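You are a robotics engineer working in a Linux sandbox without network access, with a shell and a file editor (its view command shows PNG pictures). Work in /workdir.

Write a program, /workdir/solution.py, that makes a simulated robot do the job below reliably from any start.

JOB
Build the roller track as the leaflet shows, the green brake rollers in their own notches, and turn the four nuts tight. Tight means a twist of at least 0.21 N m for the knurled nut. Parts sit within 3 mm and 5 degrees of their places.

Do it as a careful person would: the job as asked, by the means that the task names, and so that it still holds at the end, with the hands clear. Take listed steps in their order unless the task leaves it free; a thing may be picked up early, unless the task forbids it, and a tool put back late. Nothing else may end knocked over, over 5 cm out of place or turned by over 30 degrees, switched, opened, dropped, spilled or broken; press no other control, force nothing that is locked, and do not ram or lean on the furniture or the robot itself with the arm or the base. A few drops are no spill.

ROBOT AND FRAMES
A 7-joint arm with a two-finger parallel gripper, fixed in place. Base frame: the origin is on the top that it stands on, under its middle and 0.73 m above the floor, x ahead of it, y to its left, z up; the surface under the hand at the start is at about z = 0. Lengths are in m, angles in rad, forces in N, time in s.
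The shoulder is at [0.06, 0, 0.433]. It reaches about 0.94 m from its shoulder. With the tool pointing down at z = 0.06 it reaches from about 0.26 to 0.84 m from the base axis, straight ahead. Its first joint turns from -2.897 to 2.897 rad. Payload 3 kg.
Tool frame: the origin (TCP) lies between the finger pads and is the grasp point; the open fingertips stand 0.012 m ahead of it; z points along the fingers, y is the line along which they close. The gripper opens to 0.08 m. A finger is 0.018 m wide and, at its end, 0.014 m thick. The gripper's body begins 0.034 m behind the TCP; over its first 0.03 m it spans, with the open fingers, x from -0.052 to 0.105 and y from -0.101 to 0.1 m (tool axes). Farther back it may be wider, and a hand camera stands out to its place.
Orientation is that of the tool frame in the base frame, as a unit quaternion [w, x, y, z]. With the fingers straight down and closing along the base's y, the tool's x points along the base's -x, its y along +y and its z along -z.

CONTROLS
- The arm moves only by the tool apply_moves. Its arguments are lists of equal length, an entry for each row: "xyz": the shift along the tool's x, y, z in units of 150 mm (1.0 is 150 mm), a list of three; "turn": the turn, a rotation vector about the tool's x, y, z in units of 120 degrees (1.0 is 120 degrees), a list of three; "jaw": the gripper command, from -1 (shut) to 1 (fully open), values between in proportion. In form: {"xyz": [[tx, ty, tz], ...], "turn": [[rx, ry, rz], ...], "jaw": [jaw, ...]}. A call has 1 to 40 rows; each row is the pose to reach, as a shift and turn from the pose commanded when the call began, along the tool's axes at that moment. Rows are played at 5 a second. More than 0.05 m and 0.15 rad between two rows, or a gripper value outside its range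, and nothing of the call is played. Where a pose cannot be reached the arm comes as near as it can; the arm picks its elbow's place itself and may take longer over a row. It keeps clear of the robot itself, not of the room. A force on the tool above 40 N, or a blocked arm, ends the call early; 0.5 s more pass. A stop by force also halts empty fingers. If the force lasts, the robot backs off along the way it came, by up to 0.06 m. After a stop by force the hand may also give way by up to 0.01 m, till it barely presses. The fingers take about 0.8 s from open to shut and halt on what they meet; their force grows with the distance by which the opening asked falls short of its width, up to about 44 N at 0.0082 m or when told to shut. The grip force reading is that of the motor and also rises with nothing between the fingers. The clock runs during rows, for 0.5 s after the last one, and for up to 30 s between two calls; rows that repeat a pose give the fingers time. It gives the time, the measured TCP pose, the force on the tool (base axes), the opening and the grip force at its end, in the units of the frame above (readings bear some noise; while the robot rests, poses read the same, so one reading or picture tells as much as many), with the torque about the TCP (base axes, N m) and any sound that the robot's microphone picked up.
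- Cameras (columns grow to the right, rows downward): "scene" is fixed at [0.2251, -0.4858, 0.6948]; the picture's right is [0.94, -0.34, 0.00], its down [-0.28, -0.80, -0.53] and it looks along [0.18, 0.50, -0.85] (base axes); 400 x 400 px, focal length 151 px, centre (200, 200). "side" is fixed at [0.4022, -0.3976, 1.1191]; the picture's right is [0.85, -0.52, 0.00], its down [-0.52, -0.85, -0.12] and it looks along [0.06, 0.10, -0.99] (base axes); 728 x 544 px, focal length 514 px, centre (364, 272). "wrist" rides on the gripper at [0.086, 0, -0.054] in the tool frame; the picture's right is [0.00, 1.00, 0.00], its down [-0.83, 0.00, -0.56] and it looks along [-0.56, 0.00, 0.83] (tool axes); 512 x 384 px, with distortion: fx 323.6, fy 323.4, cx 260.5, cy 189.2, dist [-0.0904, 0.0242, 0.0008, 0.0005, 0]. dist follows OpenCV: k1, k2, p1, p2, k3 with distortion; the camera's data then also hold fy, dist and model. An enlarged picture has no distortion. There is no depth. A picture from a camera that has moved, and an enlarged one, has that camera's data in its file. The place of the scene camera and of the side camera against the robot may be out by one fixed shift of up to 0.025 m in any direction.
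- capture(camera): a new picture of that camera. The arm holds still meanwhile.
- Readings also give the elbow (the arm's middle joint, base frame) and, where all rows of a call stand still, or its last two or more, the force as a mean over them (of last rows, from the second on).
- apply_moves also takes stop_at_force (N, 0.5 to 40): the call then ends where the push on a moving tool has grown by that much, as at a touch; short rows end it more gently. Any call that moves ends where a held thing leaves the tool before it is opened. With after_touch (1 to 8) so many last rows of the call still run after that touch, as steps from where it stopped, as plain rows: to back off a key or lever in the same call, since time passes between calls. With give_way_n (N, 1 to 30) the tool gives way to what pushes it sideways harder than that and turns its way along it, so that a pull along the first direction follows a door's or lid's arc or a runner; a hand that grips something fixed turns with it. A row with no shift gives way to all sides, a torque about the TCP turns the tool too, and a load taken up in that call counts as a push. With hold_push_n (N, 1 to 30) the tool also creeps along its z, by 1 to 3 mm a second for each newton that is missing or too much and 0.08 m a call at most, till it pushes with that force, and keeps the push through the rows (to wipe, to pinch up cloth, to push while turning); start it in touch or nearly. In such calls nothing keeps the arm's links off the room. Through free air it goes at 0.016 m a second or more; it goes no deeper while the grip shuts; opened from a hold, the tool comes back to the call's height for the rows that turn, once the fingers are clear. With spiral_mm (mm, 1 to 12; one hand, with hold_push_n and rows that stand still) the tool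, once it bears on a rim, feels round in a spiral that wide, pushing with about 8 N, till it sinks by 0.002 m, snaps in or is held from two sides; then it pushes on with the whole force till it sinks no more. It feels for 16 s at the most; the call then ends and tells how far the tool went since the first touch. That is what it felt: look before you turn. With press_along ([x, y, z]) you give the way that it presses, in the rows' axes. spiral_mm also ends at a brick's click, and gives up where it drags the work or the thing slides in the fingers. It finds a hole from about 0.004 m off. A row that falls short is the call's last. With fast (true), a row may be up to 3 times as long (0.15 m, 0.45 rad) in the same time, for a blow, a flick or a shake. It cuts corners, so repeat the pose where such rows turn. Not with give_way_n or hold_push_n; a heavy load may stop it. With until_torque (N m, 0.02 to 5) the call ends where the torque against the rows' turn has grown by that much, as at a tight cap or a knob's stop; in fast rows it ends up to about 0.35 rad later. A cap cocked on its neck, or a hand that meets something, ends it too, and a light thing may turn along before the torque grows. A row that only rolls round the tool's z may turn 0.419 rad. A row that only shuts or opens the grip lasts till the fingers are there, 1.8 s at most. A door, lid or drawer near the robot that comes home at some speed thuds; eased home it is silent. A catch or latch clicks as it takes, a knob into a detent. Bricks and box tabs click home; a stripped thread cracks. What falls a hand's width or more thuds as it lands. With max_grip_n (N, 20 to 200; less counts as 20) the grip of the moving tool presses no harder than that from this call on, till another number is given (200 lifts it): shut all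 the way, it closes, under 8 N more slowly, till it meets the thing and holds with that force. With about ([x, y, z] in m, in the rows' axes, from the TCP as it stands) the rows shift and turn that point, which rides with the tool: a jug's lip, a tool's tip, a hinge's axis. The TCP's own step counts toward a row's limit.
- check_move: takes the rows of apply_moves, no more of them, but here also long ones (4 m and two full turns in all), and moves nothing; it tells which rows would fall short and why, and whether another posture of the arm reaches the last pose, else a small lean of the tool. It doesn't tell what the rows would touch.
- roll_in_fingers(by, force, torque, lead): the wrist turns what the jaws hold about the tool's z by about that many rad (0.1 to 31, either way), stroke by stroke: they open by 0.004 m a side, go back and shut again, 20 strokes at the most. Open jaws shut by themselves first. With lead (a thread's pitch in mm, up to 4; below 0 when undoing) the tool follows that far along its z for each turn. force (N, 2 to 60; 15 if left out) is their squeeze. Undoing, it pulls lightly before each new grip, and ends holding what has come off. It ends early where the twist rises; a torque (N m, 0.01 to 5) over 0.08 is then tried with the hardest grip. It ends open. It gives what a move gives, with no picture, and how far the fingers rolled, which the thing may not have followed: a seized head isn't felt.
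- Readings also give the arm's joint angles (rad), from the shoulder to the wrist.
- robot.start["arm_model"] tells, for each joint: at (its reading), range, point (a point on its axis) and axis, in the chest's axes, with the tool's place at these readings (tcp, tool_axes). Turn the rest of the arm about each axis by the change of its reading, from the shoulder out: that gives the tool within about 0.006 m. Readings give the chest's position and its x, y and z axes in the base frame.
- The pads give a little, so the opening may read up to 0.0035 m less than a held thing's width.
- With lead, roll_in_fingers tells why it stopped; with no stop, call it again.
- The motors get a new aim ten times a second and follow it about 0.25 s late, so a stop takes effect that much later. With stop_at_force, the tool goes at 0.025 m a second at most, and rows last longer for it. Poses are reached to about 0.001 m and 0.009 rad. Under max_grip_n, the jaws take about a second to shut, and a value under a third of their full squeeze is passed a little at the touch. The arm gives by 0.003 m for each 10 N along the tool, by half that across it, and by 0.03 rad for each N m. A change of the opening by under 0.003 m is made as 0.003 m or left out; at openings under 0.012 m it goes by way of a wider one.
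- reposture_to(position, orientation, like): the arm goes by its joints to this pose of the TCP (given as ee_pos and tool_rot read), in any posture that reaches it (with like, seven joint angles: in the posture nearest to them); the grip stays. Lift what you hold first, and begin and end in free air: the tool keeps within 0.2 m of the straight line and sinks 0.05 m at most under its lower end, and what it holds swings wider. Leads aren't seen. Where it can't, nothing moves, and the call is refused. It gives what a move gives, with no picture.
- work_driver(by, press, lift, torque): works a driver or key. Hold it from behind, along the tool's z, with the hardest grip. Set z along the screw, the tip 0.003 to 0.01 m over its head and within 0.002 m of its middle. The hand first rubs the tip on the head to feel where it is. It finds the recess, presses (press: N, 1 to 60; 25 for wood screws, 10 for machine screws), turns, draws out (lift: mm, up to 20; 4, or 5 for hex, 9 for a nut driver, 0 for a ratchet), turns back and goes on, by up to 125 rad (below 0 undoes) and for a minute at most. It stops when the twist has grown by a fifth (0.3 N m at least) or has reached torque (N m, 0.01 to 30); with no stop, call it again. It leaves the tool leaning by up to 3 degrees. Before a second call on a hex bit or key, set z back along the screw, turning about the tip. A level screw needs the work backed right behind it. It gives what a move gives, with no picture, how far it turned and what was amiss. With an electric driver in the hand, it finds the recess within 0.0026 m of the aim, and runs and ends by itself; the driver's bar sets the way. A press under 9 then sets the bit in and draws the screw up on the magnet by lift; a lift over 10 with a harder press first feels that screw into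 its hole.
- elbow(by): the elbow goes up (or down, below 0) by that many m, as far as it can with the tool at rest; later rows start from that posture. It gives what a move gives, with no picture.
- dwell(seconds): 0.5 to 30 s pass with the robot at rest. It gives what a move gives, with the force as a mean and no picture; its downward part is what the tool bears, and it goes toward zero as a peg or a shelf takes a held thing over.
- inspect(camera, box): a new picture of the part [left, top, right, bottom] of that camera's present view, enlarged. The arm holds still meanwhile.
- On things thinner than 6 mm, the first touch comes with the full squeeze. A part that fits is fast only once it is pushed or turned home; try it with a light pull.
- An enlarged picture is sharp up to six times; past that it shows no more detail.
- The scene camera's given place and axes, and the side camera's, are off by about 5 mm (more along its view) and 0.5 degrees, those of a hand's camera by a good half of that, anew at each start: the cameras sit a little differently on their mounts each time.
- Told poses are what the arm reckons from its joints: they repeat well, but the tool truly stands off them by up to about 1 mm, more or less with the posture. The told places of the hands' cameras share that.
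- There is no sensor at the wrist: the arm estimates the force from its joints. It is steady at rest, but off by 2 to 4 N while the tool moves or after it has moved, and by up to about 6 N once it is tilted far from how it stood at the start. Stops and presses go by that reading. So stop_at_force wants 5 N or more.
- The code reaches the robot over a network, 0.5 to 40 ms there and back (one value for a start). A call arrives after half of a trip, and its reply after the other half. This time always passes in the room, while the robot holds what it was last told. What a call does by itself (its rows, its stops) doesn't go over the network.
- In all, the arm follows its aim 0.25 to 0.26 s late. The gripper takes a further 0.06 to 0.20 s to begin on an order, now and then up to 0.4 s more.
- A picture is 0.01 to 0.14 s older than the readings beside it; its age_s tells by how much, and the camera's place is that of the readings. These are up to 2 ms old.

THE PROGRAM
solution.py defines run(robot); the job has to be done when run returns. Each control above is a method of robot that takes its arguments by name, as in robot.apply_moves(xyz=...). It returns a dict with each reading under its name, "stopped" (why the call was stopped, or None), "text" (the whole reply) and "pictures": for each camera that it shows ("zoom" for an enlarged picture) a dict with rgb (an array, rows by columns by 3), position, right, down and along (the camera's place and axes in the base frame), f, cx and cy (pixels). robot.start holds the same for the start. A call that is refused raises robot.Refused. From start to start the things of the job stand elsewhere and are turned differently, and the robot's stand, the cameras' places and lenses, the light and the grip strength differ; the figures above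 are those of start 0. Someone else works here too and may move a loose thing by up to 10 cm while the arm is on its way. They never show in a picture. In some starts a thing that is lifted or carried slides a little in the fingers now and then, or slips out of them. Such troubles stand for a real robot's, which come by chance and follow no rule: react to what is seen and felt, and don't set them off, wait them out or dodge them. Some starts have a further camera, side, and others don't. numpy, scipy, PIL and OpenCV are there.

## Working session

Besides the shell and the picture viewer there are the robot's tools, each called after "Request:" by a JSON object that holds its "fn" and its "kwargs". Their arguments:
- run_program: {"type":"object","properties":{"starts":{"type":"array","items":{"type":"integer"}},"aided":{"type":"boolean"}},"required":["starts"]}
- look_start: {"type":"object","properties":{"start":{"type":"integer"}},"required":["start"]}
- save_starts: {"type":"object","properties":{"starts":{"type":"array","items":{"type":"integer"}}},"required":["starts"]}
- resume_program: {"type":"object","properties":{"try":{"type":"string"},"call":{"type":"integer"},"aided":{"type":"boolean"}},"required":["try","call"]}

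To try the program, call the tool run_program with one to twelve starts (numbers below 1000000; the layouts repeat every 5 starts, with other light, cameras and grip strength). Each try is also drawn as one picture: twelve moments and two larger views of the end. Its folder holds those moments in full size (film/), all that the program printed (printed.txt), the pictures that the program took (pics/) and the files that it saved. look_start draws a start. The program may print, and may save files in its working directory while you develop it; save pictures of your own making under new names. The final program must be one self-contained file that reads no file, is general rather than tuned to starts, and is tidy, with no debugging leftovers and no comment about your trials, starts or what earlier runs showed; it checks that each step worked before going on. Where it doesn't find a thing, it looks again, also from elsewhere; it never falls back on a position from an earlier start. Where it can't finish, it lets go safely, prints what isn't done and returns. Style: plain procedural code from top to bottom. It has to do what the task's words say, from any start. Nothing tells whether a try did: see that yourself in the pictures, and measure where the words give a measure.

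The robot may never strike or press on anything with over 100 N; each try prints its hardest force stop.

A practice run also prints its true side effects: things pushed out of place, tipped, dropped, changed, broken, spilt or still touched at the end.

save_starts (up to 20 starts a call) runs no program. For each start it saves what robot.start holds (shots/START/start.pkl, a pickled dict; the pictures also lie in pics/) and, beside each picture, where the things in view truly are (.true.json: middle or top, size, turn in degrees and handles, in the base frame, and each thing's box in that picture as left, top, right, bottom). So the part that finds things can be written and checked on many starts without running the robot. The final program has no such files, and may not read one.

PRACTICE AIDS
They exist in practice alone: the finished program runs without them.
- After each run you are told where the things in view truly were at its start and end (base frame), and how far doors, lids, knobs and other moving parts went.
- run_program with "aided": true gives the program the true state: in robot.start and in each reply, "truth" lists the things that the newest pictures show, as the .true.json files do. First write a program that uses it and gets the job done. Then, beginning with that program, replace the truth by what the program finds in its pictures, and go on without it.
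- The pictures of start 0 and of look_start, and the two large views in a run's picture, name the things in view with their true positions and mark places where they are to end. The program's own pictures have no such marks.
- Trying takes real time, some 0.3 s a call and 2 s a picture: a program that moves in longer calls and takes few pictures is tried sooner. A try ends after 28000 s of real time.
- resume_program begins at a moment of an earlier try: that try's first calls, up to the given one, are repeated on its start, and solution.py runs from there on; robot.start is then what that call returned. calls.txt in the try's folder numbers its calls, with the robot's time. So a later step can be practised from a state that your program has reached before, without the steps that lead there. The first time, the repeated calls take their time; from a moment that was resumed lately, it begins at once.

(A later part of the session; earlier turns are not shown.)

```bash
cd /workdir; cat dev/p2_see.py
```

```text
# ---------------------------------------------------------------- seeing

def as_view(shot, camera):
    u, _, vt = np.linalg.svd(np.c_[shot['right'], shot['down'], shot['along']])
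    told = np.eye(4)
    told[:3, :3] = u @ vt
    told[:3, 3] = shot['position']
    if camera == 'wrist':
        told[:3, 3] = now['tool'][:3, 3] + told[:3, :3] @ LENS_IN_CAMERA_AXES
    rgb = cv2.GaussianBlur(shot['rgb'].astype(np.float32), (0, 0), 0.6)
    tone = np.log(cv2.GaussianBlur(rgb, (0, 0), 0.6) + 3)
    white = now['white'].setdefault(camera, np.median(tone.reshape(-1, 3), 0))
    fingers = [(way, low - 0.002, high + 0.002) for way, low, high in blocks(now['tool'], finger_solids(now['width']))]
    return dict(rgb=rgb, tone=tone - white, told=told, camera=told @ now['mount'] if camera == 'wrist' else told,
                f=shot['f'], centre=np.array([shot['cx'], shot['cy']]) - 0.5, fingers=fingers)


def look(robot, camera='wrist', window=None):
    """An undistorted picture of the camera's whole view, or of a window of it."""
    height, width = now['shapes'][camera]
    reply = robot.inspect(camera=camera, box=window or [0, 0, width, height])
    return as_view(reply['pictures']['zoom'], camera)


def look_closer(robot, view, uv):
    """An enlarged picture round these pixels of a whole view of the hand camera."""
    height, width = now['shapes']['wrist']
    size = np.array([width, height])
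    half = size / 2 * np.clip(1.5 * (np.ptp(uv, axis=0) / size).max(), 1 / 6, 1)
    middle = view['centre'] + 1.04 * ((uv.min(0) + uv.max(0)) / 2 - view['centre'])
    middle = np.clip(middle, half, size - half)
    return look(robot, window=[int(v) for v in (*(middle - half), *(middle + half))])


def pixels(view, in_camera):
    return view['f'] * in_camera[..., :2] / in_camera[..., 2:] + view['centre']


def project(view, points):
    return pixels(view, apply(inv(view['camera']), points))


def on_plane(view, uv, height):
    """Where the lines of sight through these pixels meet a level plane."""
    rays = np.c_[(uv - view['centre']) / view['f'], np.ones(len(uv))] @ view['camera'][:3, :3].T
    eye = view['camera'][:3, 3]
    return eye + rays * ((height - eye[2]) / np.minimum(rays[:, 2], -1e-3))[:, None]


def sample(image, uv, mode=cv2.INTER_LINEAR):
    uv = uv.astype(np.float32)
    return cv2.remap(image, uv[..., 0], uv[..., 1], mode, borderMode=cv2.BORDER_REPLICATE)


def coloured(tone, colour):
    red, blue = tone[..., 0] - tone[..., 1], tone[..., 2] - tone[..., 1]
    if colour == 'blue':
        return (blue - red > 0.4) & (blue > 0.15)
    if colour == 'yellow':
        return (blue < -0.62) & (red > 0) & (red < 0.6)
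    if colour == 'red':
        return (red > 0.7) & (blue > -0.4)
    if colour == 'green':
        return (red < -0.4) & (blue < -0.1)
    return (np.abs(red) < 0.17) & (np.abs(blue) < 0.2)


def silhouette(view, to_camera, solid):
    """The corners of a convex solid's outline, in its own axes and in the picture."""
    depth = apply(to_camera, solid)[:, 2] - 0.015
    front = depth > 0
    if not front.any():
        return None
    if not front.all():
        a, b = solid[front][:, None], solid[~front][None]
        share = depth[front][:, None] / (depth[front][:, None] - depth[~front][None])
        solid = np.vstack([solid[front], (a + (b - a) * share[..., None]).reshape(-1, 3)])
    uv = pixels(view, apply(to_camera, solid))
    order = cv2.convexHull(uv.astype(np.float32), returnPoints=False)[:, 0]
    return solid[order], uv[order]


def cover(view, T, solids):
    """The pixels that these solids fill."""
    mask = np.zeros(view['rgb'].shape[:2], np.uint8)
    for solid in solids:
        hull = silhouette(view, inv(view['camera']) @ T, solid)
        if hull is not None:
            cv2.fillConvexPoly(mask, np.round(hull[1] * 8).astype(np.int32), 1, shift=3)
    return mask


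def outline(view, T, solid):
    """Points evenly spread on a solid's outline: in its axes, in the picture, and the way outward."""
    to_camera = inv(view['camera']) @ T
    hull = silhouette(view, to_camera, solid)
    if hull is None:
        return np.zeros((0, 3)), np.zeros((0, 2)), np.zeros((0, 2))
    corners, uv = (np.vstack([h, h[:1]]) for h in hull)
    depth = apply(to_camera, corners)[:, 2]
    run = np.r_[0, np.cumsum(norm(np.diff(uv, axis=0), axis=1))]
    spacing = np.clip(run[-1] / 30, 2, 5)
    at = np.arange(spacing / 2, run[-1], spacing)
    k = np.searchsorted(run, at) - 1
    t = (at - run[k]) / (run[k + 1] - run[k])
    t = t * depth[k] / (t * depth[k] + (1 - t) * depth[k + 1])
    points = corners[k] + (corners[k + 1] - corners[k]) * t[:, None]
    along = uv[k + 1] - uv[k]
    along /= norm(along, axis=1, keepdims=True)
    return points, pixels(view, apply(to_camera, points)), along[:, ::-1] * (1, -1)


def hidden(view, points, obstacles):
    """Tells which points lie behind an obstacle."""
    eye = view['camera'][:3, 3]
    behind = np.zeros(len(points), bool)
    for way, low, high in obstacles:
        start = apply(way, eye)
        ray = apply(way, points) - start + 1e-12
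        a, b = (low - start) / ray, (high - start) / ray
        enter, leave = np.minimum(a, b).max(1), np.maximum(a, b).min(1)
        behind |= (enter < leave) & (leave > 0) & (enter < 1 - 0.002 / norm(ray, axis=1))
    return behind


def nearest_edges(view, uv, outward, tint, reach):
    """Searches across an outline for a step in colour; gives its offset and whether there is one."""
    steps = np.arange(-reach - 5, reach + 6)
    line = uv[:, None] + outward[:, None] * steps[None, :, None]
    along = outward[:, None, ::-1] * (1, -1)
    profile = np.mean([sample(view['rgb'], line + along * by) for by in (-1.5, 0, 1.5)], 0)
    tone = np.log(profile + 6)
    step = (tone[:, 3:-7] + tone[:, 4:-6] - tone[:, 6:-4] - tone[:, 7:-3]) / 2
    if tint is None:
        slope = (tone[:, :-10] - tone[:, 3:-7] + tone[:, 7:-3] - tone[:, 10:]) / 2
        shade = np.maximum(np.abs(step.mean(2)) - np.abs(slope.mean(2)), 0)
        strength = np.minimum(0.7 * shade, 0.3) + 1.6 * norm(step - step.mean(2, keepdims=True), axis=2)
    else:
        strength = step @ np.array(tint, float)
    best = np.argmax(strength * (1 - 0.4 * (steps[5:-5] / reach) ** 2), 1)
    rows = np.arange(len(best))
    window = profile[rows[:, None], best[:, None] + np.arange(11)]
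    inner, outer = window[:, 1:3].mean(1), window[:, 8:10].mean(1)
    inside = np.einsum('nkc,nc->n', window[:, 3:8] - outer[:, None], inner - outer)
    inside = inside / (((inner - outer) ** 2).sum(1) + 1e-6) - 2.5
    found = strength[rows, best] > (0.07 if tint is None else 0.15)
    return steps[5:-5][best] + np.where(np.abs(inside) < 1.5, inside, 0), found


def edges(view, part, T, reach, obstacles):
    """Pairs the points of a part's outline that should show with the edges found near them."""
    eye = apply(inv(T), view['camera'][:3, 3])
    height, width = view['rgb'].shape[:2]
    filled = cover(view, T, part['solids'])
    marks = [mark for mark, facing in part['marks'] if (eye - mark[0]) @ facing > 0.2 * norm(eye - mark[0])]
    pairs = [(np.zeros((0, 3)), np.zeros((0, 2)), np.zeros((0, 2)), np.zeros(0, bool))]
    for solid, is_mark in [(s, False) for s in part['solids']] + [(m, True) for m in marks]:
        points, uv, outward = outline(view, T, solid)
        shown = (uv > 6).all(1) & (uv < (width - 7, height - 7)).all(1)
        shown &= ~hidden(view, apply(T, points), view['fingers'] + obstacles)
        if shown.any() and not is_mark:
            along = outward[:, ::-1] * (1, -1)
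            beside = np.stack([uv + outward * a + along * b for a in (2.5, 5) for b in (-2, 0, 2)], 1)
            shown &= ~sample(filled, beside, cv2.INTER_NEAREST).any(1)
        if shown.any():
            points, uv, outward = points[shown], uv[shown], outward[shown]
            offset, found = nearest_edges(view, uv, outward, DARK if is_mark else part['tint'], reach)
            pairs.append((points, uv + outward * offset[:, None], outward, found))
    return [np.concatenate(column) for column in zip(*pairs)]


def misfit(view, T, pairs):
    points, uv, outward, found = pairs
    return np.where(found, ((project(view, apply(T, points)) - uv) * outward).sum(1), 1e3)


def solve(residuals, x, play, scales):
    """Robust least squares over several views; play tells how far from zero each unknown may lie."""
    free = np.flatnonzero(play)
    prior = 1 / np.asarray(play, float)[free] ** 2
    scale = np.concatenate([np.full(len(r), s) for r, s in zip(residuals(x), scales)])
    x = x.copy()
    for _ in range(4):
        r = np.concatenate(residuals(x))
        J = np.stack([np.concatenate(residuals(x + 1e-6 * np.eye(len(x))[k])) - r for k in free], 1) / 1e-6
        weight = 0.25 / (1 + (r / scale) ** 2) ** 2
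        x[free] -= np.linalg.solve(J.T @ (J * weight[:, None]) + np.diag(prior), J.T @ (weight * r) + prior * x[free])
    return x


def fit(views, part, guess, play, obstacles=(), slack=0.015):
    """The pose near the guess at which a part's outline lies on the edges, and how well it does.

    Besides the pose, each view may show the part a little too thick or thin. The agreement is the
    share of the outline that is matched, in the worst view, with the part's ends counting double.
    """
    x = np.zeros(6 + len(views))
    scales = [view['f'] / distance(guess, view['camera']) for view in views]
    for share in (1, 0.6, 0.3, 0, 0):
        reaches = [int(np.clip(share * slack * scale, 3, 40)) for scale in scales]
        T = guess @ pose(x[:3], x[3:6])
        pairs = [edges(view, part, T, reach, list(obstacles)) for view, reach in zip(views, reaches)]
        if min(found.sum() for *_, found in pairs) < 12:
            return guess, 0.0

        def residuals(x):
            T = guess @ pose(x[:3], x[3:6])
            return [misfit(v, T, p) + swell for v, p, swell in zip(views, pairs, x[6:])]

        x = solve(residuals, x, list(play) + [0.5] * len(views), [reach / 2 for reach in reaches])
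    agreement = []
    for r, (points, *_), scale in zip(residuals(x), pairs, scales):
        matched = np.abs(r) < max(1.2, 0.0006 * scale)
        at_end = np.abs(points[:, 0]) > 0.39 * part['size'][0]
        agreement.append((matched.mean() + (matched[at_end].mean() if at_end.sum() > 8 else matched.mean())) / 2)
    return guess @ pose(x[:3], x[3:6]), min(agreement)


def calibrate(views, frame):
    """Finds the hand camera's true mounting together with the frame's pose."""
    play = [0.02, 0.02, 0, 0, 0, 0.1] + [0.004] * 3 + [0.006] * 3 + [0.5]
    x = np.zeros(13)
    for reach in (16, 10, 6, 4, 3):
        pairs = [edges(view, FRAME, frame @ pose(x[:3], x[3:6]), reach, []) for view in views]

        def residuals(x):
            T, mount = frame @ pose(x[:3], x[3:6]), pose(x[6:9], x[9:12])
            return [misfit(dict(v, camera=v['told'] @ mount), T, p) + x[12] for v, p in zip(views, pairs)]

        x = solve(residuals, x, play, [reach / 2] * len(views))
        now['mount'] = pose(x[6:9], x[9:12])
        for view in views:
            view['camera'] = view['told'] @ now['mount']
    return frame @ pose(x[:3], x[3:6]), np.mean(np.abs(np.concatenate(residuals(x))) < 1.2)


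def blobs(mask, least):
    """The outlines of a mask's patches, as pixels."""
    contours, _ = cv2.findContours(mask.astype(np.uint8), cv2.RETR_EXTERNAL, cv2.CHAIN_APPROX_NONE)
    return [c[:, 0].astype(float) for c in contours if cv2.contourArea(c) >= least]


def guesses_by_colour(view, part, known):
    """Rough poses from the patches that have a part's colour and about its length."""
    mask = cv2.morphologyEx((coloured(view['tone'], part['colour']) & ~known).astype(np.uint8),
                            cv2.MORPH_CLOSE, np.ones((3, 3), np.uint8))
    height = part['rest']
    length, width = part['size']
    guesses = []
    for uv in blobs(mask, 25):
        flat = on_plane(view, uv, height + (0.02 if part is FRAME else 0))[:, :2]
        middle, sides, angle = cv2.minAreaRect(flat.astype(np.float32))
        if 0.6 * length < max(sides) < 1.2 * length + 0.02 and 0.5 * width < min(sides) < width + 0.45 * length + 0.01:
            yaw = np.radians(angle) + (QUARTER if sides[0] < sides[1] else 0)
            guesses.append(level((*middle, height), yaw))
    return guesses


def guesses_by_edges(view, part, known, centre):
    """Rough poses of rollers: pairs of parallel edges with the right colour between them."""
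    cell, n = 0.0015, 321
    height = 0.028
    grid = (np.stack(np.meshgrid(np.arange(n), np.arange(n)), -1) - n // 2) * cell + centre[:2]
    in_camera = apply(inv(view['camera']), np.dstack([grid, np.full((n, n), height)]))
    in_camera[..., 2] = np.maximum(in_camera[..., 2], 1e-3)
    uv = pixels(view, in_camera)
    shown = (uv > 0).all(2) & (uv < view['rgb'].shape[1::-1]).all(2)
    tone = sample(view['tone'], uv)
    own = coloured(tone, part['colour']) & shown & (sample(known.astype(np.uint8), uv, cv2.INTER_NEAREST) == 0)
    tone = tone - 0.6 * tone.mean(2, keepdims=True)
    gx, gy = (cv2.Sobel(tone, cv2.CV_32F, *axis) / 4 * shown[..., None] for axis in ((1, 0), (0, 1)))
    xx, xy, yy = (gx * gx).sum(2), (gx * gy).sum(2), (gy * gy).sum(2)
    best, best_yaw = np.zeros((n, n), np.float32), np.zeros((n, n))
    for degrees in range(0, 180, 3):
        c, s = np.cos(np.radians(degrees)), np.sin(np.radians(degrees))
        along = np.sqrt(np.abs(c * c * xx + 2 * c * s * xy + s * s * yy))
        across = np.sqrt(np.abs(s * s * xx - 2 * c * s * xy + c * c * yy))
        maps = np.dstack([np.clip(across - 2 * along, 0, 0.1) * 10, np.clip(along, 0, 0.15) / 0.15, own])
        turn = cv2.getRotationMatrix2D((n // 2, n // 2), degrees, 1)
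        side, end, body = cv2.split(cv2.warpAffine(maps.astype(np.float32), turn, (n, n)))
        side = cv2.dilate(cv2.blur(side, (75, 1)), np.ones((3, 1), np.uint8))
        tips = cv2.dilate(cv2.blur(end, (1, 13)), np.ones((1, 9), np.uint8))
        score = np.minimum(np.roll(side, 9, 0), np.roll(side, -9, 0)) * cv2.blur(body, (81, 11)) ** 2
        score *= (0.3 + (np.roll(tips, 44, 1) + np.roll(tips, -44, 1)) / 2) * (1 - cv2.blur(end, (75, 9)))
        score = cv2.warpAffine(score, turn, (n, n), flags=cv2.WARP_INVERSE_MAP | cv2.INTER_LINEAR)
        best_yaw[score > best] = np.radians(degrees)
        best = np.maximum(best, score)
    guesses = []
    while best.max() > 0.12 and len(guesses) < 8:
        at = np.unravel_index(best.argmax(), best.shape)
        guesses.append(level((*grid[at], height), best_yaw[at]))
        near = np.abs((grid - grid[at]) @ guesses[-1][:2, :2])
        best[(near[..., 0] < 0.09) & (near[..., 1] < 0.014)] = 0
    return guesses


def obstacles(without=None):
    """All that is known to stand on the bench, but for a loose thing at the given pose."""
    things = now['placed'] + [(part, T) for part, T in now['loose'] if without is None or distance(T, without) > 0.018]
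    studs = [box((x - 0.004, x + 0.004), (y - 0.004, y + 0.004), (0, STUD_TOP)) for x, y in STUDS]
    found = blocks(now['frame'], FRAME['solids'] + studs)
    for part, T in things:
        found += blocks(T, part['solids'])
    for part, T in now['nests'] + now['loose']:
        if abs(T[2, 3] - part['rest']) < 0.005:
            found += blocks(level((*T[:2, 3], part['rest']), heading(T)), part['nest'])
    return found


def gleam(view, T):
    """How much brighter than both of its flanks the brightest line along a roller is."""
    eye = apply(inv(T), view['camera'][:3, 3])
    across = np.array([0, -eye[2], eye[1]]) / norm(eye[1:])
    points = np.linspace(-0.055, 0.055, 23)[:, None, None] * (1, 0, 0) + np.linspace(-0.0115, 0.0115, 13)[:, None] * across
    profile = np.median(sample(view['tone'], project(view, apply(T, points))).mean(2), 0)
    peak = profile.argmax()
    return profile[peak] - max(profile[:peak + 1].min(), profile[peak:].min())


def detect(view, part):
    """The poses of the loose parts of one kind in a picture."""
    known = cover(view, now['tool'], finger_solids(now['width']))
    for other, T in now['placed']:
        known |= cover(view, T, other['solids'])
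    known = cv2.dilate(known, np.ones((5, 5), np.uint8)) > 0
    if part['spin'] == 0:
        guesses = guesses_by_edges(view, part, known, on_plane(view, view['centre'][None], 0.02)[0])
    else:
        guesses = guesses_by_colour(view, part, known)
    fits = [fit([view], part, T, np.multiply(part['play'], (1, 1, 0.3, 1, 0.3, 1)), obstacles(T), 0.008) for T in guesses]
    found = []
    for T, agreement in sorted(fits, key=lambda pair: -pair[1]):
        taken = found + [U for _, U in now['placed']]
        like = agreement > 0.5 and (part is not STEEL or gleam(view, T) > 0.28)
        if like and -0.01 < T[2, 3] < 0.09 and all(distance(T, U) > 0.022 for U in taken):
            found.append(T)
    return found


def fit_resting(view, part, T):
    """Like fit, for a part that seems to lie level in its tray or on the bench; None if it doesn't."""
    for height in (part['rest'], -part['solids'][0][:, 2].min()):
        if abs(T[2, 3] - height) < 0.004 and abs(T[2, 0]) < 0.04:
            play = np.multiply(part['play'], (1, 1, 0, 1, 0, 1))
            return fit([view], part, level((*T[:2, 3], height), heading(T)), play, obstacles(T), 0.006)
    return None


def in_sight(view, points):
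    """Tells whether all these points are in the picture and clear of the fingers."""
    height, width = view['rgb'].shape[:2]
    uv = project(view, points)
    inside = (uv > 8).all() and (uv < (width - 8, height - 8)).all()
    return inside and (apply(inv(view['camera']), points)[:, 2] > 0).all() and not hidden(view, points, view['fingers']).any()


def ends(part, T):
    return apply(T, [(s * part['size'][0] / 2, 0, 0) for s in SIDES])


def take_stock(view, parts):
    """Brings the list of loose parts up to date with what a picture shows."""
    for part in parts:
        found = detect(view, part)
        whole = [T for T in found if in_sight(view, ends(part, T))]
        kept = [(kind, T) for kind, T in now['loose'] if kind is not part or not any(overlap(part, T, U) for U in whole)]
        cut = [T for T in found if not any(overlap(part, T, U) for U in whole + [U for kind, U in kept if kind is part])]
        now['loose'] = kept + [(part, T) for T in whole + cut]


def overlap(part, A, B):
    """Tells whether two sightings of a kind of part are of the same one."""
    along, across, _ = np.abs(difference(A, B)[0])
    return across < 0.018 and along < max(0.018, part['size'][0] / 2)


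# ---------------------------------------------------------------- the leaflet

def read_drawing(view):
    """The green rollers' notches, if the picture's middle shows the track drawn from above."""
    tone = view['tone']
    masks = {colour: coloured(tone, colour) for colour in ('yellow', 'green', 'blue')}
    masks['red'] = (tone[..., 0] - tone[..., 1] > 0.5) & (tone[..., 2] - tone[..., 1] > -0.35)
    ink = cv2.dilate(np.any(list(masks.values()), axis=0).astype(np.uint8), np.ones((9, 9), np.uint8))
    middle = np.array(ink.shape[::-1]) / 2
    patches = [uv for uv in blobs(ink, 5000) if cv2.pointPolygonTest(uv.astype(np.float32), tuple(middle), False) > 0]
    if not patches:
        return None
    drawing = cv2.fillPoly(np.zeros_like(ink), [patches[0].astype(np.int32)], 1) > 0
    rails, reds, greens = (sorted(blobs(masks[c] & drawing, 60), key=len)[::-1] for c in ('yellow', 'red', 'green'))
    if len(rails) < 2 or not reds or len(greens) < 2:
        return None
    hull = cv2.convexHull(np.vstack(rails).astype(np.float32))[:, 0]
    rectangle = cv2.boxPoints(cv2.minAreaRect(hull))
    corners = np.array([hull[np.argmin(norm(hull - corner, axis=1))] for corner in rectangle])
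    if norm(corners[0] - corners[1]) < norm(corners[1] - corners[2]):
        corners = np.roll(corners, 1, axis=0)
    plan = cv2.getPerspectiveTransform(corners, np.float32([(-0.2, -0.091), (0.2, -0.091), (0.2, 0.091), (-0.2, 0.091)]))
    red, *greens = (cv2.perspectiveTransform(uv[None], plan)[0] for uv in reds[:1] + greens[:2])
    places = np.array([(uv.min(0) + uv.max(0)) / 2 for uv in [red] + greens])
    places[:, 0] *= np.sign(places[0, 0])
    notches = [int(np.argmin(np.abs(NOTCHES - x))) for x in places[1:, 0]]
    errors = places - [(x, 0) for x in (SLOT, *NOTCHES[notches])]
    square = all(np.ptp(uv[:, 0]) < 0.036 and np.ptp(uv[:, 1]) > 0.11 for uv in greens)
    return sorted(notches) if square and np.abs(errors).max() < 0.009 and notches[0] != notches[1] else None


def ink(view):
    """The pixels that are clearly coloured, with the gaps between near ones closed."""
    tone = view['tone']
    strong = (np.ptp(tone, axis=2) > 0.33).astype(np.uint8)
    size = int(view['f'] / 80) | 1
    return cv2.morphologyEx(strong, cv2.MORPH_CLOSE, np.ones((size, size), np.uint8))


def drawings(view):
    """The outlines of the patches of print that may show the track, the most nearly oblong first."""
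    found = []
    for uv in blobs(ink(view), 600):
        hull = cv2.convexHull(uv.astype(np.float32))
        short, long = sorted(cv2.minAreaRect(hull)[1])
        if 1.5 < long / short < 4 and long < 200:
            found.append((cv2.contourArea(hull) / (short * long), uv))
    return [uv for _, uv in sorted(found, key=lambda pair: -pair[0])]
```

```bash
cd /workdir; cat dev/p3_move.py
```

```text
# ---------------------------------------------------------------- moving

def note(reply):
    w, x, y, z = reply['tool_rot']
    now['tool'] = pose(reply['ee_pos'], Rotation.from_quat([x, y, z, w]).as_rotvec())
    now['width'], now['torque'] = reply['width'], reply['torque']
    return reply


def hand(place, yaw, tilt=0.0):
    """The tool pointing down, its camera facing along yaw; tilt turns the camera further down."""
    return level(place, yaw) @ pose(turn=(0, tilt, 0)) @ DOWN


def facing(tool):
    return heading(tool @ DOWN)


def viewpoint(target, away, yaw, tilt=0.0):
    """The tool pose from which the camera has a target in the middle of its picture."""
    return hand(target - apply(hand((0, 0, 0), yaw, tilt), LENS + away * SIGHT), yaw, tilt)


def span(tool):
    """The distance from the shoulder to the wrist; the elbow's range allows 0.213 to 0.72."""
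    to_shoulder = SHOULDER - apply(tool, (0, 0, -0.207))
    lengthwise = to_shoulder @ tool[:3, 2]
    return np.hypot(norm(to_shoulder - lengthwise * tool[:3, 2]) - 0.088, lengthwise)


def within_reach(tool):
    """The pose moved out or in, till the arm is neither folded nor stretched and the hand is off its base."""
    outward = (tool[:3, 3] - SHOULDER) * (1, 1, 0)
    outward /= norm(outward)
    body = surface_points(HAND, 0.05)
    for _ in range(100):
        if 0.228 < span(tool) < 0.705 and norm(apply(tool, body)[:, :2], axis=1).min() > 0.145:
            break
        tool = pose(outward * (0.003 if span(tool) < 0.6 else -0.003)) @ tool
    return tool


def rows_through(start, stations, step):
    rows = []
    for station in stations:
        shift, turn = difference(start, station)
        count = max(1, int(np.ceil(max(norm(shift) / step, norm(turn) / 0.135))))
        rows += [start @ pose(shift * k / count, turn * k / count) for k in range(1, count + 1)]
        start = station
    return rows


def as_rows(start, rows):
    steps = [difference(start, row) for row in rows]
    return dict(xyz=[(shift / 0.15).tolist() for shift, _ in steps],
                turn=[(turn / np.radians(120)).tolist() for _, turn in steps], jaw=[now['jaw']] * len(rows))


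def move(robot, *stations, step=0.04, **options):
    """Moves the tool on straight lines through these poses; tells why it stopped, if it did."""
    start = now['tool']
    rows = rows_through(start, stations, step)
    while rows:
        reply = note(robot.apply_moves(**as_rows(start, rows[:40]), **options))
        if reply['stopped']:
            break
        start, rows = rows[:40][-1], rows[40:]
    return reply['stopped']


def settle(robot, goal):
    """Corrects the tool's pose till it is as near to the goal as the arm can aim."""
    for attempt in range(5):
        shift, turn = difference(now['tool'], goal)
        ease = 1 + attempt / 8
        if norm(shift[:2]) < 0.0006 * ease and abs(shift[2]) < 0.0012 and np.abs(turn).max() < 0.005 * ease:
            break
        move(robot, now['tool'] @ pose(shift, turn * (np.abs(turn) > 0.004)), step=0.02)
    return distance(now['tool'], goal) < 0.003


def clear_height():
    """The tool's height at which the fingers and what they hold pass over the work."""
    part = now['held'] and now['held']['part']
    below = part['rise'] - part['solids'][0][:, 2].min() if part else 0.012
    return 0.095 + below


def over(tool):
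    return raised(tool, max(0.0, clear_height() - tool[2, 3]))


def route(goal):
    """Up, across and down to the goal, round the places and the turns that the arm cannot reach."""
    stations = [over(now['tool']), over(goal), goal]
    yaws = [facing(station) for station in stations[:2]]
    if np.ptp(yaws) > 2.5:
        stations.insert(1, hand((now['tool'][:3, 3] + goal[:3, 3]) / 2, np.mean(yaws)))
        stations[1] = over(stations[1])
    return [within_reach(row) for row in rows_through(now['tool'], stations, 0.035)[:-1]] + [goal]


def travel(robot, goal):
    """Goes over the work to a pose; if the arm's posture bars the way, backs away from its base first."""
    carrying = now['held'] is not None
    for _ in range(3):
        move(robot, *route(goal))
        shift, turn = difference(now['tool'], goal)
        if norm(shift) < 0.006 and norm(turn) < 0.04:
            return True
        if carrying and not holding():
            return False
        outward = (now['tool'][:3, 3] - SHOULDER) * (1, 1, 0)
        move(robot, within_reach(over(pose(outward * (0.4 / norm(outward) - 1) / 2) @ now['tool'])))
    return False


def reachable(robot, *stations):
    rows = route(stations[0])
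    rows = rows[:-3][::1 + len(rows) // 30] + rows[-3:] + list(stations[1:])
    return 'short' not in robot.check_move(**as_rows(now['tool'], rows))['text']


def jaw_for(opening):
    return float(np.clip(opening / 0.04 - 1, -1, 1))


def jaws(robot, opening):
    if jaw_for(opening) != now['jaw']:
        now['jaw'] = jaw_for(opening)
        move(robot, now['tool'])


def holding():
    """Tells from the opening whether the fingers still have the part."""
    if now['held'] and not -0.004 < now['width'] - now['held']['part']['size'][1] < 0.003:
        return False
    return now['held'] is not None


def lower(robot, height, step=0.001):
    """Lowers the tool gently till it touches or has reached a height."""
    return move(robot, raised(now['tool'], height - now['tool'][2, 3]), step=step, stop_at_force=9)


def surface_points(solids, spacing):
    points = []
    for solid in solids:
        axes = [np.linspace(a, b, 2 + int((b - a) / spacing)) for a, b in zip(solid.min(0), solid.max(0))]
        points.append(np.array(list(itertools.product(*axes))))
    return np.vstack(points)


def clearance(points, obstacles):
    """The least distance from these points to the obstacles; below zero inside one."""
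    least = 1.0
    for way, low, high in obstacles:
        out = np.abs(apply(way, points) - (low + high) / 2) - (high - low) / 2
        least = min(least, (norm(np.maximum(out, 0), axis=1) + np.minimum(out.max(1), 0)).min())
    return least
```

```bash
cd /workdir; cat dev/p4_job.py; cat dev/dbg.py; cat dev/t_r.py
```

```text
# ---------------------------------------------------------------- finding things

def on_bench(along, back, height=0.0):
    """A point given along the frame and behind it, as the hand faces it."""
    return apply(level(now['frame'][:2, 3].tolist() + [0], now['ahead'] - QUARTER), (along, back, height))


def behind(seat):
    """How far a seat lies behind the frame's middle, toward the leaflet."""
    return (now['frame'][:2, :2] @ seat[:2, 3]) @ (np.cos(now['ahead']), np.sin(now['ahead']))


def look_at(robot, target, away, yaw, tilt=0.0):
    travel(robot, within_reach(viewpoint(target, away, yaw, tilt)))
    return look(robot)


def frames_in(view):
    return guesses_by_colour(view, FRAME, np.zeros(view['rgb'].shape[:2], bool))


def find_frame(robot):
    """Finds the frame and, from several sides of it, calibrates the hand camera."""
    hints = [T[:3, 3] for T in frames_in(look(robot, 'scene'))]
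    sweep = [np.array([np.cos(a), np.sin(a), 0]) * 0.55 for a in (-0.4, -1.0, 0.2, 0.8)]
    for place in hints + sweep:
        tool = within_reach(viewpoint(place, 0.45, QUARTER, 0.45))
        move(robot, raised(now['tool'], max(0.0, 0.38 - now['tool'][2, 3])), raised(tool, max(0.0, 0.38 - tool[2, 3])))
        views = [look(robot)]
        for rough in frames_in(views[0]):
            now['frame'], agreement = fit(views[:1], FRAME, rough, (0.03, 0.03, 0.01, 0, 0, 0.1))
            if agreement < 0.5:
                continue
            now['ahead'] = heading(now['frame']) % np.pi - QUARTER
            now['ahead'] += np.pi if now['ahead'] < YAWS[1] - np.pi else 0
            for along, away, turn, tilt in ((0.08, 0.3, -2.3, 0.3), (-0.05, 0.24, -QUARTER, 0), (0.1, 0.22, 0, 0), (-0.11, 0.22, 0, 0)):
                views.append(look_at(robot, on_bench(along, 0, 0.03), away, now['ahead'] + turn, tilt))
            flips = [level((*now['frame'][:2, 3], 0), heading(now['frame']) + turn) for turn in (0, np.pi)]
            best = max(flips, key=lambda T: calibrate(views, T)[1])
            now['frame'], agreement = calibrate(views, best)
            if agreement > 0.8:
                return True
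            now['mount'] = np.eye(4)
            break
    return False


def read_leaflet(robot):
    """The notches of the green rollers, counted from the end stop."""
    for along, back, away, turn in ((0, 0.23, 0.42, 0), (0.15, 0.2, 0.36, 0.2), (-0.15, 0.2, 0.36, -0.2), (0.3, 0.3, 0.5, -0.5)):
        view = look_at(robot, on_bench(along, back, 0.12), away, now['ahead'] + turn)
        for uv in drawings(view)[:4]:
            notches = read_drawing(look_closer(robot, view, uv))
            if notches:
                return notches
    return None


def survey(robot, parts, wanted=None):
    """Looks over the bench for loose parts; ends early once one of a wanted kind is seen."""
    near = [(0.33, -0.07, 0.4, 0.45), (0, -0.05, 0.45, 0.45), (-0.37, -0.1, 0.38, 0.25)]
    far = [(-0.37, -0.3, 0.42, 0.45), (0, -0.35, 0.42, 0.45), (0.25, -0.28, 0.4, 0.45)]
    for along, back, away, tilt in near + (far if wanted else []):
        take_stock(look_at(robot, on_bench(along, back), away, now['ahead'], tilt), parts)
        if wanted and loose(wanted):
            break


def loose(part):
    return [T for kind, T in now['loose'] if kind is part]


def forget(T):
    now['loose'] = [(kind, U) for kind, U in now['loose'] if distance(T, U) > 0.018]


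def turned_for_hand(part, T, liked):
    """Of the poses that look the same for a part, the one that the hand takes best, facing near liked."""
    turns = [liked - heading(T)] if part is NUT else [0, np.pi]
    options = [T @ level((0, 0, 0), turn) for turn in turns]
    return min(options, key=lambda U: abs(heading(U) - liked) + (0 if YAWS[0] < heading(U) < YAWS[1] else 9))


def overlook(robot, part, T):
    """A picture of a whole part from above its near end and a little to its side."""
    T = turned_for_hand(part, T, now['ahead'] - (0.7 if part is not NUT else 0))
    length = part['size'][0]
    side = 0.04 if apply(inv(T), SHOULDER)[1] < 0 else -0.04
    if part is RAIL:
        side = 0.05 if apply(inv(T), now['frame'][:3, 3])[1] < 0 else -0.05
    eye = apply(level(T[:3, 3], heading(T)), (-length / 2 - 0.045, side, max(0.18, 0.6 * length)))
    travel(robot, within_reach(hand(eye - apply(hand((0, 0, 0), heading(T)), LENS), heading(T))))
    return look(robot)


def locate(robot, part, hint):
    """Looks for a loose part near the hint and, failing that, round about and all over the bench."""
    for attempt in range(8):
        if hint is not None:
            view = overlook(robot, part, hint)
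            now['loose'] = [(kind, T) for kind, T in now['loose'] if kind is not part or not overlap(part, T, hint)]
            take_stock(view, [part])
            seen = [T for T in loose(part) if overlap(part, T, hint)]
            if seen and distance(seen[0], hint) < 0.025 and in_sight(view, ends(part, seen[0])):
                return seen[0], view
            if not seen:
                before = loose(part)
                take_stock(look_at(robot, hint[:3, 3] * (1, 1, 0), 0.38, now['ahead'], 0.3), [part])
                seen = [T for T in loose(part) if not any(overlap(part, T, U) for U in before)]
            if seen:
                hint = min(seen, key=lambda T: distance(T, hint))
                continue
        if not loose(part):
            survey(robot, [part], part)
        if not loose(part):
            break
        hint = next_of(part)
    return None, None


def next_of(part):
    """The loose part to fetch next: the outermost, but a green roller leaves room for leaning over the next."""
    spans = [norm(T[:2, 3] - SHOULDER[:2]) for T in loose(part)]
    return loose(part)[int(np.argmin(spans) if part is GREEN else np.argmax(spans))] if spans else None


# ---------------------------------------------------------------- picking up

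def grips(part, T):
    """The ways to take a part, each as its cost, the tool's pose in the part's axes and the opening."""
    turns = np.arange(-12, 12) * np.pi / 12 if part is NUT else (0, np.pi)
    leans = both_ways(0.12, 0.25, 0.38, 0.46, 0.54) if part['spin'] == 0 else [0]
    tilts = (0, 0.4, 0.6, 0.7, 0.8) if part is NUT else [0]
    shifts = both_ways(0.02, 0.036, 0.05, 0.07) if part is RAIL else [0]
    lifts = (0, 0.003) if part is RAIL else [0]
    for turn, lean, tilt, shift, lift in itertools.product(turns, leans, tilts, shifts, lifts):
        grip = level((shift, 0, lift + 0.004 * tilt), turn) @ pose(turn=(lean, tilt, 0)) @ raised(DOWN, part['rise'])
        yaw = facing(T @ grip)
        leans_outward = np.cos(yaw - np.arctan2(T[1, 3], T[0, 3])) > 0.8
        if YAWS[0] < yaw < YAWS[1] and (leans_outward or not tilt):
            cost = abs(lean) + 2 * tilt + 3 * abs(shift) + 20 * lift + 0.05 * abs(yaw - now['ahead'] + 0.4)
            cost += 20 * max(0.0, 0.232 - span(backed(T @ grip, 0.035)))
            for spare, extra in ((0.012, 0), (0.007, 0.03), (0.004, 0.1)):
                yield cost + extra, grip, part['size'][1] + spare


def room_for(tool, opening, T):
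    """How far the hand stays from all but the loose part at T."""
    near = [block for block in obstacles(T) + blocks(np.eye(4), STAND) if clearance(tool[None, :3, 3], [block]) < 0.15]
    body = clearance(apply(tool, surface_points(HAND, 0.012)), near) - 0.002
    return min(body, clearance(apply(tool, surface_points(finger_solids(opening), 0.008)), near))


def choose_grip(robot, part, T):
    """The best grip that keeps the hand off its surroundings and that the arm can reach."""
    options = []
    for cost, grip, opening in grips(part, T):
        room = room_for(T @ grip, opening, T)
        if room > -0.003:
            options.append((cost + 60 * max(0.0, 0.002 - room), grip, opening))
    refused = []
    for _, grip, opening in sorted(options, key=lambda option: option[0]):
        if len(refused) < 60 and not any(np.allclose(grip, other) for other in refused):
            if reachable(robot, backed(T @ grip, 0.035), T @ grip):
                return grip, opening
            refused.append(grip)
    return None, None


def pick(robot, part, T, first_view):
    """Takes a located part, after a last look from just above it."""
    grip, opening = choose_grip(robot, part, T)
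    if grip is None or not travel(robot, backed(T @ grip, 0.035)):
        return False
    view, expected = look(robot), T
    T, agreement = fit_resting(view, part, T) or fit([first_view, view], part, T, part['play'], obstacles(T), 0.006)
    if agreement < (0.35 if distance(T, expected) < 0.004 else 0.6):
        return False
    goal = T @ grip
    jaws(robot, opening)
    settle(robot, backed(goal, 0.03))
    move(robot, goal, step=0.004, stop_at_force=9)
    if distance(now['tool'], goal) < 0.004:
        jaws(robot, 0)
        now['held'] = dict(part=part, pose=in_fingers(part, inv(now['tool']) @ T), origin=T)
        if holding():
            now['nests'].append((part, T))
            forget(T)
            move(robot, raised(now['tool'], 0.012), backed(raised(now['tool'], 0.012), 0.02))
            return True
        now['held'] = None
        jaws(robot, max(opening, now['width'] + 0.006))
    move(robot, backed(now['tool'], 0.035))
    return False


def in_fingers(part, held):
    """A held part's pose in the tool's axes, centred and squared by the fingers."""
    axis = held[:3, 2] if part is NUT else held[:3, 0] * -np.sign(held[0, 0])
    pitch = np.arctan2(-axis[0], -axis[2]) if part is NUT else np.arctan2(axis[2], -axis[0])
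    return pose(held[:3, 3] * (1, 0, 1)) @ DOWN @ pose(turn=(0, pitch, 0))


# ---------------------------------------------------------------- putting in

def let_go(robot):
    """Opens the fingers just enough, and draws them straight out."""
    jaws(robot, now['held']['part']['size'][1] + (0.004 if now['held']['part']['spin'] == 0 else 0.009))
    now['held'] = None
    move(robot, backed(now['tool'], 0.03), step=0.015)
    jaws(robot, 0.08)
    return True


def see_held(view):
    """Measures how the held part lies in the fingers."""
    held = now['held']
    part = held['part']
    T, agreement = fit([view], part, now['tool'] @ held['pose'], part['slide'], slack=0.008)
    if agreement > 0.5:
        held['pose'] = inv(now['tool']) @ T
    return agreement > 0.5


def feel_in(robot, part, height):
    """Presses lightly and feels round till the held part sinks to its depth."""
    move(robot, now['tool'], now['tool'], hold_push_n=12, spiral_mm=7)
    if part is RAIL and holding() and now['tool'][2, 3] > height + 0.003:
        swings = [level((0, 0, 0), turn) for turn in (0.025, -0.025, 0)]
        move(robot, *[now['tool'] @ swing for swing in swings for _ in range(5)], hold_push_n=12)


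def insert(robot, seat):
    """Carries the held part to a seat, given in the frame's axes, and lowers it in."""
    part = now['held']['part']
    liked = now['ahead'] - (QUARTER if part is RAIL else 0)
    seat = inv(now['frame']) @ turned_for_hand(part, now['frame'] @ seat, liked)
    for attempt in range(3):
        if not travel(robot, within_reach(over(now['frame'] @ seat @ inv(now['held']['pose'])))) or not holding():
            return False
        view = look(robot)
        see_held(view)
        in_front = obstacles()[len(FRAME['solids']):] + blocks(now['tool'] @ now['held']['pose'], part['solids'])
        frame, agreement = fit([view], FRAME, now['frame'], (0.0002, 0.0002, 0, 0, 0, 0.0003), in_front, 0.002)
        goal = (frame if agreement > 0.6 else now['frame']) @ seat @ inv(now['held']['pose'])
        above = raised(goal, part['entry'] + 0.004)
        move(robot, above, step=0.02)
        if holding() and settle(robot, above):
            lower(robot, goal[2, 3] - 0.004)
            if holding() and now['tool'][2, 3] > goal[2, 3] + 0.003:
                feel_in(robot, part, goal[2, 3])
            if holding() and abs(now['tool'][2, 3] - goal[2, 3]) < 0.003 and distance(now['tool'], goal) < 0.012:
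                return True
        if not holding():
            return False
        move(robot, above, step=0.004, stop_at_force=20)
    return False


def set_down(robot, place):
    """Sets the held part down in a pose on the bench or in its tray."""
    goal = place @ inv(now['held']['pose'])
    if travel(robot, raised(goal, 0.03)) and holding():
        settle(robot, raised(goal, 0.02))
        lower(robot, goal[2, 3] - 0.003, step=0.002)
    let_go(robot)
    return place


def free_place():
    """A clear place for the held part, well away from the robot's base."""
    held = now['held']
    T = level((*held['origin'][:2, 3], held['part']['rest']), facing(now['tool']))
    outward = T[:3, 3] * (1, 1, 0) / norm(T[:2, 3])
    places = [pose(outward * (radius - norm(T[:2, 3])) + T[:3, 1] * aside) @ T
              for radius in (0.3, 0.34, 0.38, 0.42) for aside in (0, 0.04, -0.04)]
    return max(places, key=lambda U: min(clearance(U[None, :3, 3], obstacles()), 0.09))


def sits_right(robot, part, seat):
    """Checks in a picture, and failing that from farther off, that a part lies in its seat."""
    goal = now['frame'] @ seat
    play = (0.0005, 0.0005, 0.005, 0, 0, 0) if part is NUT else (0 if part is RAIL else 0.003, 0.003, 0.003, 0, 0.03, 0.03)
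    for afar in (False, True):
        view = overlook(robot, part, goal) if afar else look(robot)
        others = [block for block in obstacles() if part is not NUT or clearance(goal[None, :3, 3], [block]) > 0]
        T, agreement = fit([view], part, goal, play, others, 0.003)
        shift, turn = difference(goal, T)
        if agreement > 0.5 and np.abs(shift).max() < (0.0025 if part is NUT else 0.004) and norm(turn) < 0.05:
            return True
    return False


def stroke_at(seat):
    """The hand's headings at both ends of a stroke; beside the end stop the fingers have room to one side only."""
    along, across = seat[:2, 3]
    if along < 0:
        return now['ahead'] + SWING, now['ahead'] - SWING
    middle = now['ahead'] - np.sign(across) * (SWING / 2 + 0.05)
    return middle + SWING / 2, middle - SWING / 2


def spin(robot, stroke):
    """One quick stroke with a light grip, for a nut that still runs freely."""
    turns = np.linspace(0, stroke, 2 + int(stroke / 0.4)).tolist()
    rows = [(turn, 0.023) for turn in turns + turns[-1:]] + [(turn, 0.036) for turn in turns[::-1] + turns[:1]]
    return note(robot.apply_moves(xyz=[[0, 0, 0]] * len(rows), jaw=[jaw_for(opening) for _, opening in rows],
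                                  turn=[[0, 0, turn / np.radians(120)] for turn, _ in rows]))


def tighten(robot, seat):
    """Runs a nut down its stud till the twist has twice risen past what is asked; tells whether it has."""
    first, last = stroke_at(seat)
    start = hand(apply(now['frame'] @ seat, (0, 0, 0.008)), first)
    now['held'] = None
    jaws(robot, 0.036)
    felt = 0
    for turned in np.arange(0, 75, first - last):
        move(robot, start)
        if felt == 2 or distance(now['tool'], start) > 0.004:
            break
        if turned < 0.77 * 2 * np.pi * THREAD / PITCH:
            spin(robot, first - last)
            continue
        reply = note(robot.roll_in_fingers(by=first - last, force=20, torque=1.3 * TIGHT, lead=1000 * PITCH))
        felt += 'twist' in (reply['stopped'] or '')
        if now['width'] < 0.02:
            break
    if felt == 2:
        jaws(robot, 0)
        move(robot, *[now['tool'] @ pose(turn=(0, 0, turn)) for turn in np.linspace(0.04, 0.4, 10)])
        jaws(robot, 0.036)
    move(robot, raised(now['tool'], 0.03), step=0.015)
    jaws(robot, 0.08)
    return felt == 2


def install(robot, part, seat):
    """Fetches a part of this kind and fits it; what is lost on the way is looked for and fetched again."""
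    hint = next_of(part)
    for _ in range(8):
        jaws(robot, 0.08)
        hint, view = locate(robot, part, hint)
        if hint is None:
            return False
        if not pick(robot, part, hint, view):
            continue
        if part is NUT and now['held']['pose'][2, 2] > -0.98:
            hint = set_down(robot, free_place())
        elif insert(robot, raised(seat, THREAD if part is NUT else 0)):
            if tighten(robot, seat) if part is NUT else let_go(robot):
                if sits_right(robot, part, seat):
                    now['placed'].append((part, now['frame'] @ seat))
                    return True
            hint = now['frame'] @ seat
        elif holding():
            set_down(robot, turned_for_hand(part, now['held']['origin'], facing(now['tool'])))
        else:
            hint = level((*now['tool'][:2, 3], part['rest']), facing(now['tool']))
            now['held'] = None
    return False


# ---------------------------------------------------------------- the job

def steps(greens):
    """The leaflet's steps, each a list of parts with their seats in the frame's axes."""
    order = range(8) if max(greens) >= 7 - min(greens) else range(7, -1, -1)
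    rollers = [(GREEN if k in greens else STEEL, level((NOTCHES[k], 0, 0.036), QUARTER)) for k in order]
    stop = [(STOP, level((SLOT, 0, 0.049), QUARTER))]
    rails = [(RAIL, level((0, s * 0.081, WALL_TOP + 0.009))) for s in SIDES]
    rails.sort(key=lambda rail: -behind(rail[1]))
    nuts = [(NUT, level((x, y, 0.071))) for x, y in STUDS]
    return rollers + stop + rails + nuts


def run(robot):
    note(robot.start)
    now['shapes'] = {camera: shot['rgb'].shape[:2] for camera, shot in robot.start['pictures'].items()}
    if not find_frame(robot):
        print('Not done: the frame was not found.')
        return
    greens = read_leaflet(robot)
    if greens is None:
        print('Not done: the leaflet could not be read.')
        return
    survey(robot, [STEEL, GREEN, STOP, RAIL, NUT])
    todo = steps(greens)
    while todo and install(robot, *todo[0]):
        todo.pop(0)
    travel(robot, within_reach(hand(on_bench(0, -0.12, 0.25), now['ahead'])))
    print('Not done: ' + ', '.join(part['name'] for part, _ in todo) if todo else 'The track is built and its nuts are tight.')


# ================================================================ DEV ONLY
import pickle, base64, time, traceback
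np.set_printoptions(precision=4, suppress=True, linewidth=170)
PARTS = {p['name']: p for p in (STEEL, GREEN, STOP, RAIL, NUT)}
D = dict(n=0, calls=0, clock=0, truth={}, log=open('log.txt', 'w'), depth=0, t0=time.time())
def desc(T): return None if T is None else np.r_[T[:3,3]*1e3,np.degrees(Rotation.from_matrix(T[:3,:3]).as_euler('ZYX'))].round(1).tolist()
def log(*a): print(f"[{D['calls']:4d} {D['clock']:6.1f}]", ' ' * D['depth'], *a, file=D['log'], flush=True)
def freeze(o):
    if isinstance(o, dict):
        if 'solids' in o: return ('PART', o['name'])
        return {k: freeze(v) for k, v in o.items()}
    if isinstance(o, (list, tuple)): return type(o)(freeze(v) for v in o)
    return o
def thaw(o):
    if isinstance(o, tuple) and len(o) == 2 and isinstance(o[0], str) and o[0] == 'PART': return PARTS[o[1]]
    if isinstance(o, dict): return {k: thaw(v) for k, v in o.items()}
    if isinstance(o, (list, tuple)): return type(o)(thaw(v) for v in o)
    return o
def brief(o):
    if isinstance(o, np.ndarray): return str(desc(o)) if o.shape == (4, 4) else str(o.round(4).tolist()) if o.size < 8 else 'arr'
    if isinstance(o, dict): return o['name'] if 'solids' in o else f"view{o.get('n')}" if 'tone' in o else 'dict'
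    if isinstance(o, (list, tuple)): return '(' + ', '.join(brief(v) for v in o[:8]) + ')'
    if isinstance(o, (float, np.floating)): return f'{o:.4g}'
    return '' if isinstance(o, Spy) else str(o)
class Spy:
    def __init__(s, robot): s.r = robot; s.start = robot.start; s.Refused = robot.Refused
    def __getattr__(s, name):
        def call(**kw):
            r = getattr(s.r, name)(**kw); D['calls'] += 1
            if 'left the tool' in str(r.get('stopped')): print(D['calls'], 'DROP', now['held'] and now['held']['part']['name'], r['ee_pos'])
            D['calls'] += 0; D['clock'] = r.get('clock', D['clock']); D['reply'] = r
            if 'joint angles' in r and abs(r['joint angles'][4]) > D.get('j5', (0,))[0]: D['j5'] = (abs(r['joint angles'][4]), D['calls'])
            if r.get('truth') is not None: D['truth'] = r['truth']
            if name in ('apply_moves', 'roll_in_fingers', 'reposture_to', 'dwell'):
                opts = {k: v for k, v in kw.items() if k not in ('xyz', 'turn', 'jaw')}
                snd = [l for l in r['text'].split('\n') if 'sound' in l.lower() or 'heard' in l.lower()]
                w, x, y, z = r['tool_rot']; T = pose(r['ee_pos'], Rotation.from_quat([x, y, z, w]).as_rotvec())
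                log('.', name[:5], len(kw.get('xyz', [])), opts or '', desc(T @ DOWN), 'w', r['width'], 'F', r['ft_force'], 'q', np.round(r['joint angles'], 1).tolist() if len(kw.get('xyz', [])) > 4 else '', r['stopped'] or '', r.get('fingers rolled', ''), *snd)
            return r
        return call
_as_view = as_view
def as_view(shot, camera):
    v = _as_view(shot, camera); D['n'] += 1; v['n'] = D['n']
    if now['held'] and D['truth']:
        H = now['tool'] @ now['held']['pose']
        t = min(D['truth'], key=lambda t: norm(np.array(t['centre']) - H[:3, 3]))
        log('truth held', t['name'], 'minus belief', ((np.array(t['centre']) - H[:3, 3]) * 1e3).round(1).tolist(), 'yaw', t['yaw'], 'tilt', t.get('tilt'))
    T = now['tool']; x, y, z, w = Rotation.from_matrix(T[:3, :3]).as_quat()
    pickle.dump(dict(shot, state=dict(ee_pos=T[:3, 3], tool_rot=[w, x, y, z], width=now['width']), truth=D['truth'], which=camera, now=freeze(now)), open(f"v{D['n']:03d}.pkl", 'wb'))
    log('view', D['n'], camera)
    return v
def trace(name):
    f = globals().get(name)
    if f is None: return
    def g(*a, **k):
        loud = name not in QUIET
        if name == 'install': pickle.dump(freeze(now), open(f"s{D['calls']:04d}.state", 'wb'))
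        if loud: log(name, brief(a))
        D['depth'] += 1
        try: r = f(*a, **k)
        finally: D['depth'] -= 1
        if name == 'take_stock': log('stock', brief(a), [(p['name'][:5], [int(round(v)) for v in desc(T)[:4]]) for p, T in now['loose'] if p in a[1]] if False else '; '.join(f"{p['name'][:5]} {[int(round(v)) for v in desc(T)[:4]]}" for p, T in now['loose'] if any(p is q for q in a[1])))
        elif name == 'fit':
            if D.get('stack', [''])[-1] != 'detect': log('fit', brief(a[:3]), '->', brief(r))
        else: log('<-', name, brief(r))
        if name in SHOW and r is False: D['bad'] = D.get('bad', 0) + 1
        if D.get('bad', 0) > globals().get('MAXBAD', 3): D['bad'] = 0; raise RuntimeError('too many failures')
        if name in SHOW and not (r is True): print(f"{D['calls']} {name} {brief(a)[3:45]} -> {brief(r)[:30]}")
        return r
    def h(*a, **k):
        st = D.setdefault('stack', [''])
        if name == 'fit': return g(*a, **k)
        st.append(name)
        try: return g(*a, **k)
        finally: st.pop()
    globals()[name] = h
QUIET = ('fit', 'take_stock', 'detect', 'calibrate', 'see_held', 'settle', 'read_drawing', 'choose_grip')
SHOW = ('find_frame', 'read_leaflet', 'install', 'pick', 'insert', 'tighten', 'sits_right')
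for _n in 'find_frame read_leaflet read_drawing calibrate survey locate pick choose_grip insert feel_in set_down sits_right tighten install fit take_stock detect see_held'.split(): trace(_n)
_run = run
def run(robot):
    spy = Spy(robot)
    try:
        if 'trial' in globals(): trial(spy)
        else: _run(spy)
    except Exception:
        traceback.print_exc(file=D['log']); print(traceback.format_exc().strip().split('\n')[-1][:200])
    print('clock', D['clock'], 'calls', D['calls'], 'views', D['n'], 'real', round(time.time() - D['t0']), 'j5', D.get('j5'))
    D['log'].flush()
def begin(robot):
    note(robot.start); now['shapes'] = dict(wrist=(384, 512), scene=(400, 400))
    if 'STATE' in globals():
        now.update(thaw(pickle.loads(base64.b64decode(STATE)))); note(robot.start)
def trial(robot):
    begin(robot)
    todo = steps([1, 4])[len(now['placed']):]
    while todo and install(robot, *todo[0]): todo.pop(0)
    print('left', len(todo))
```

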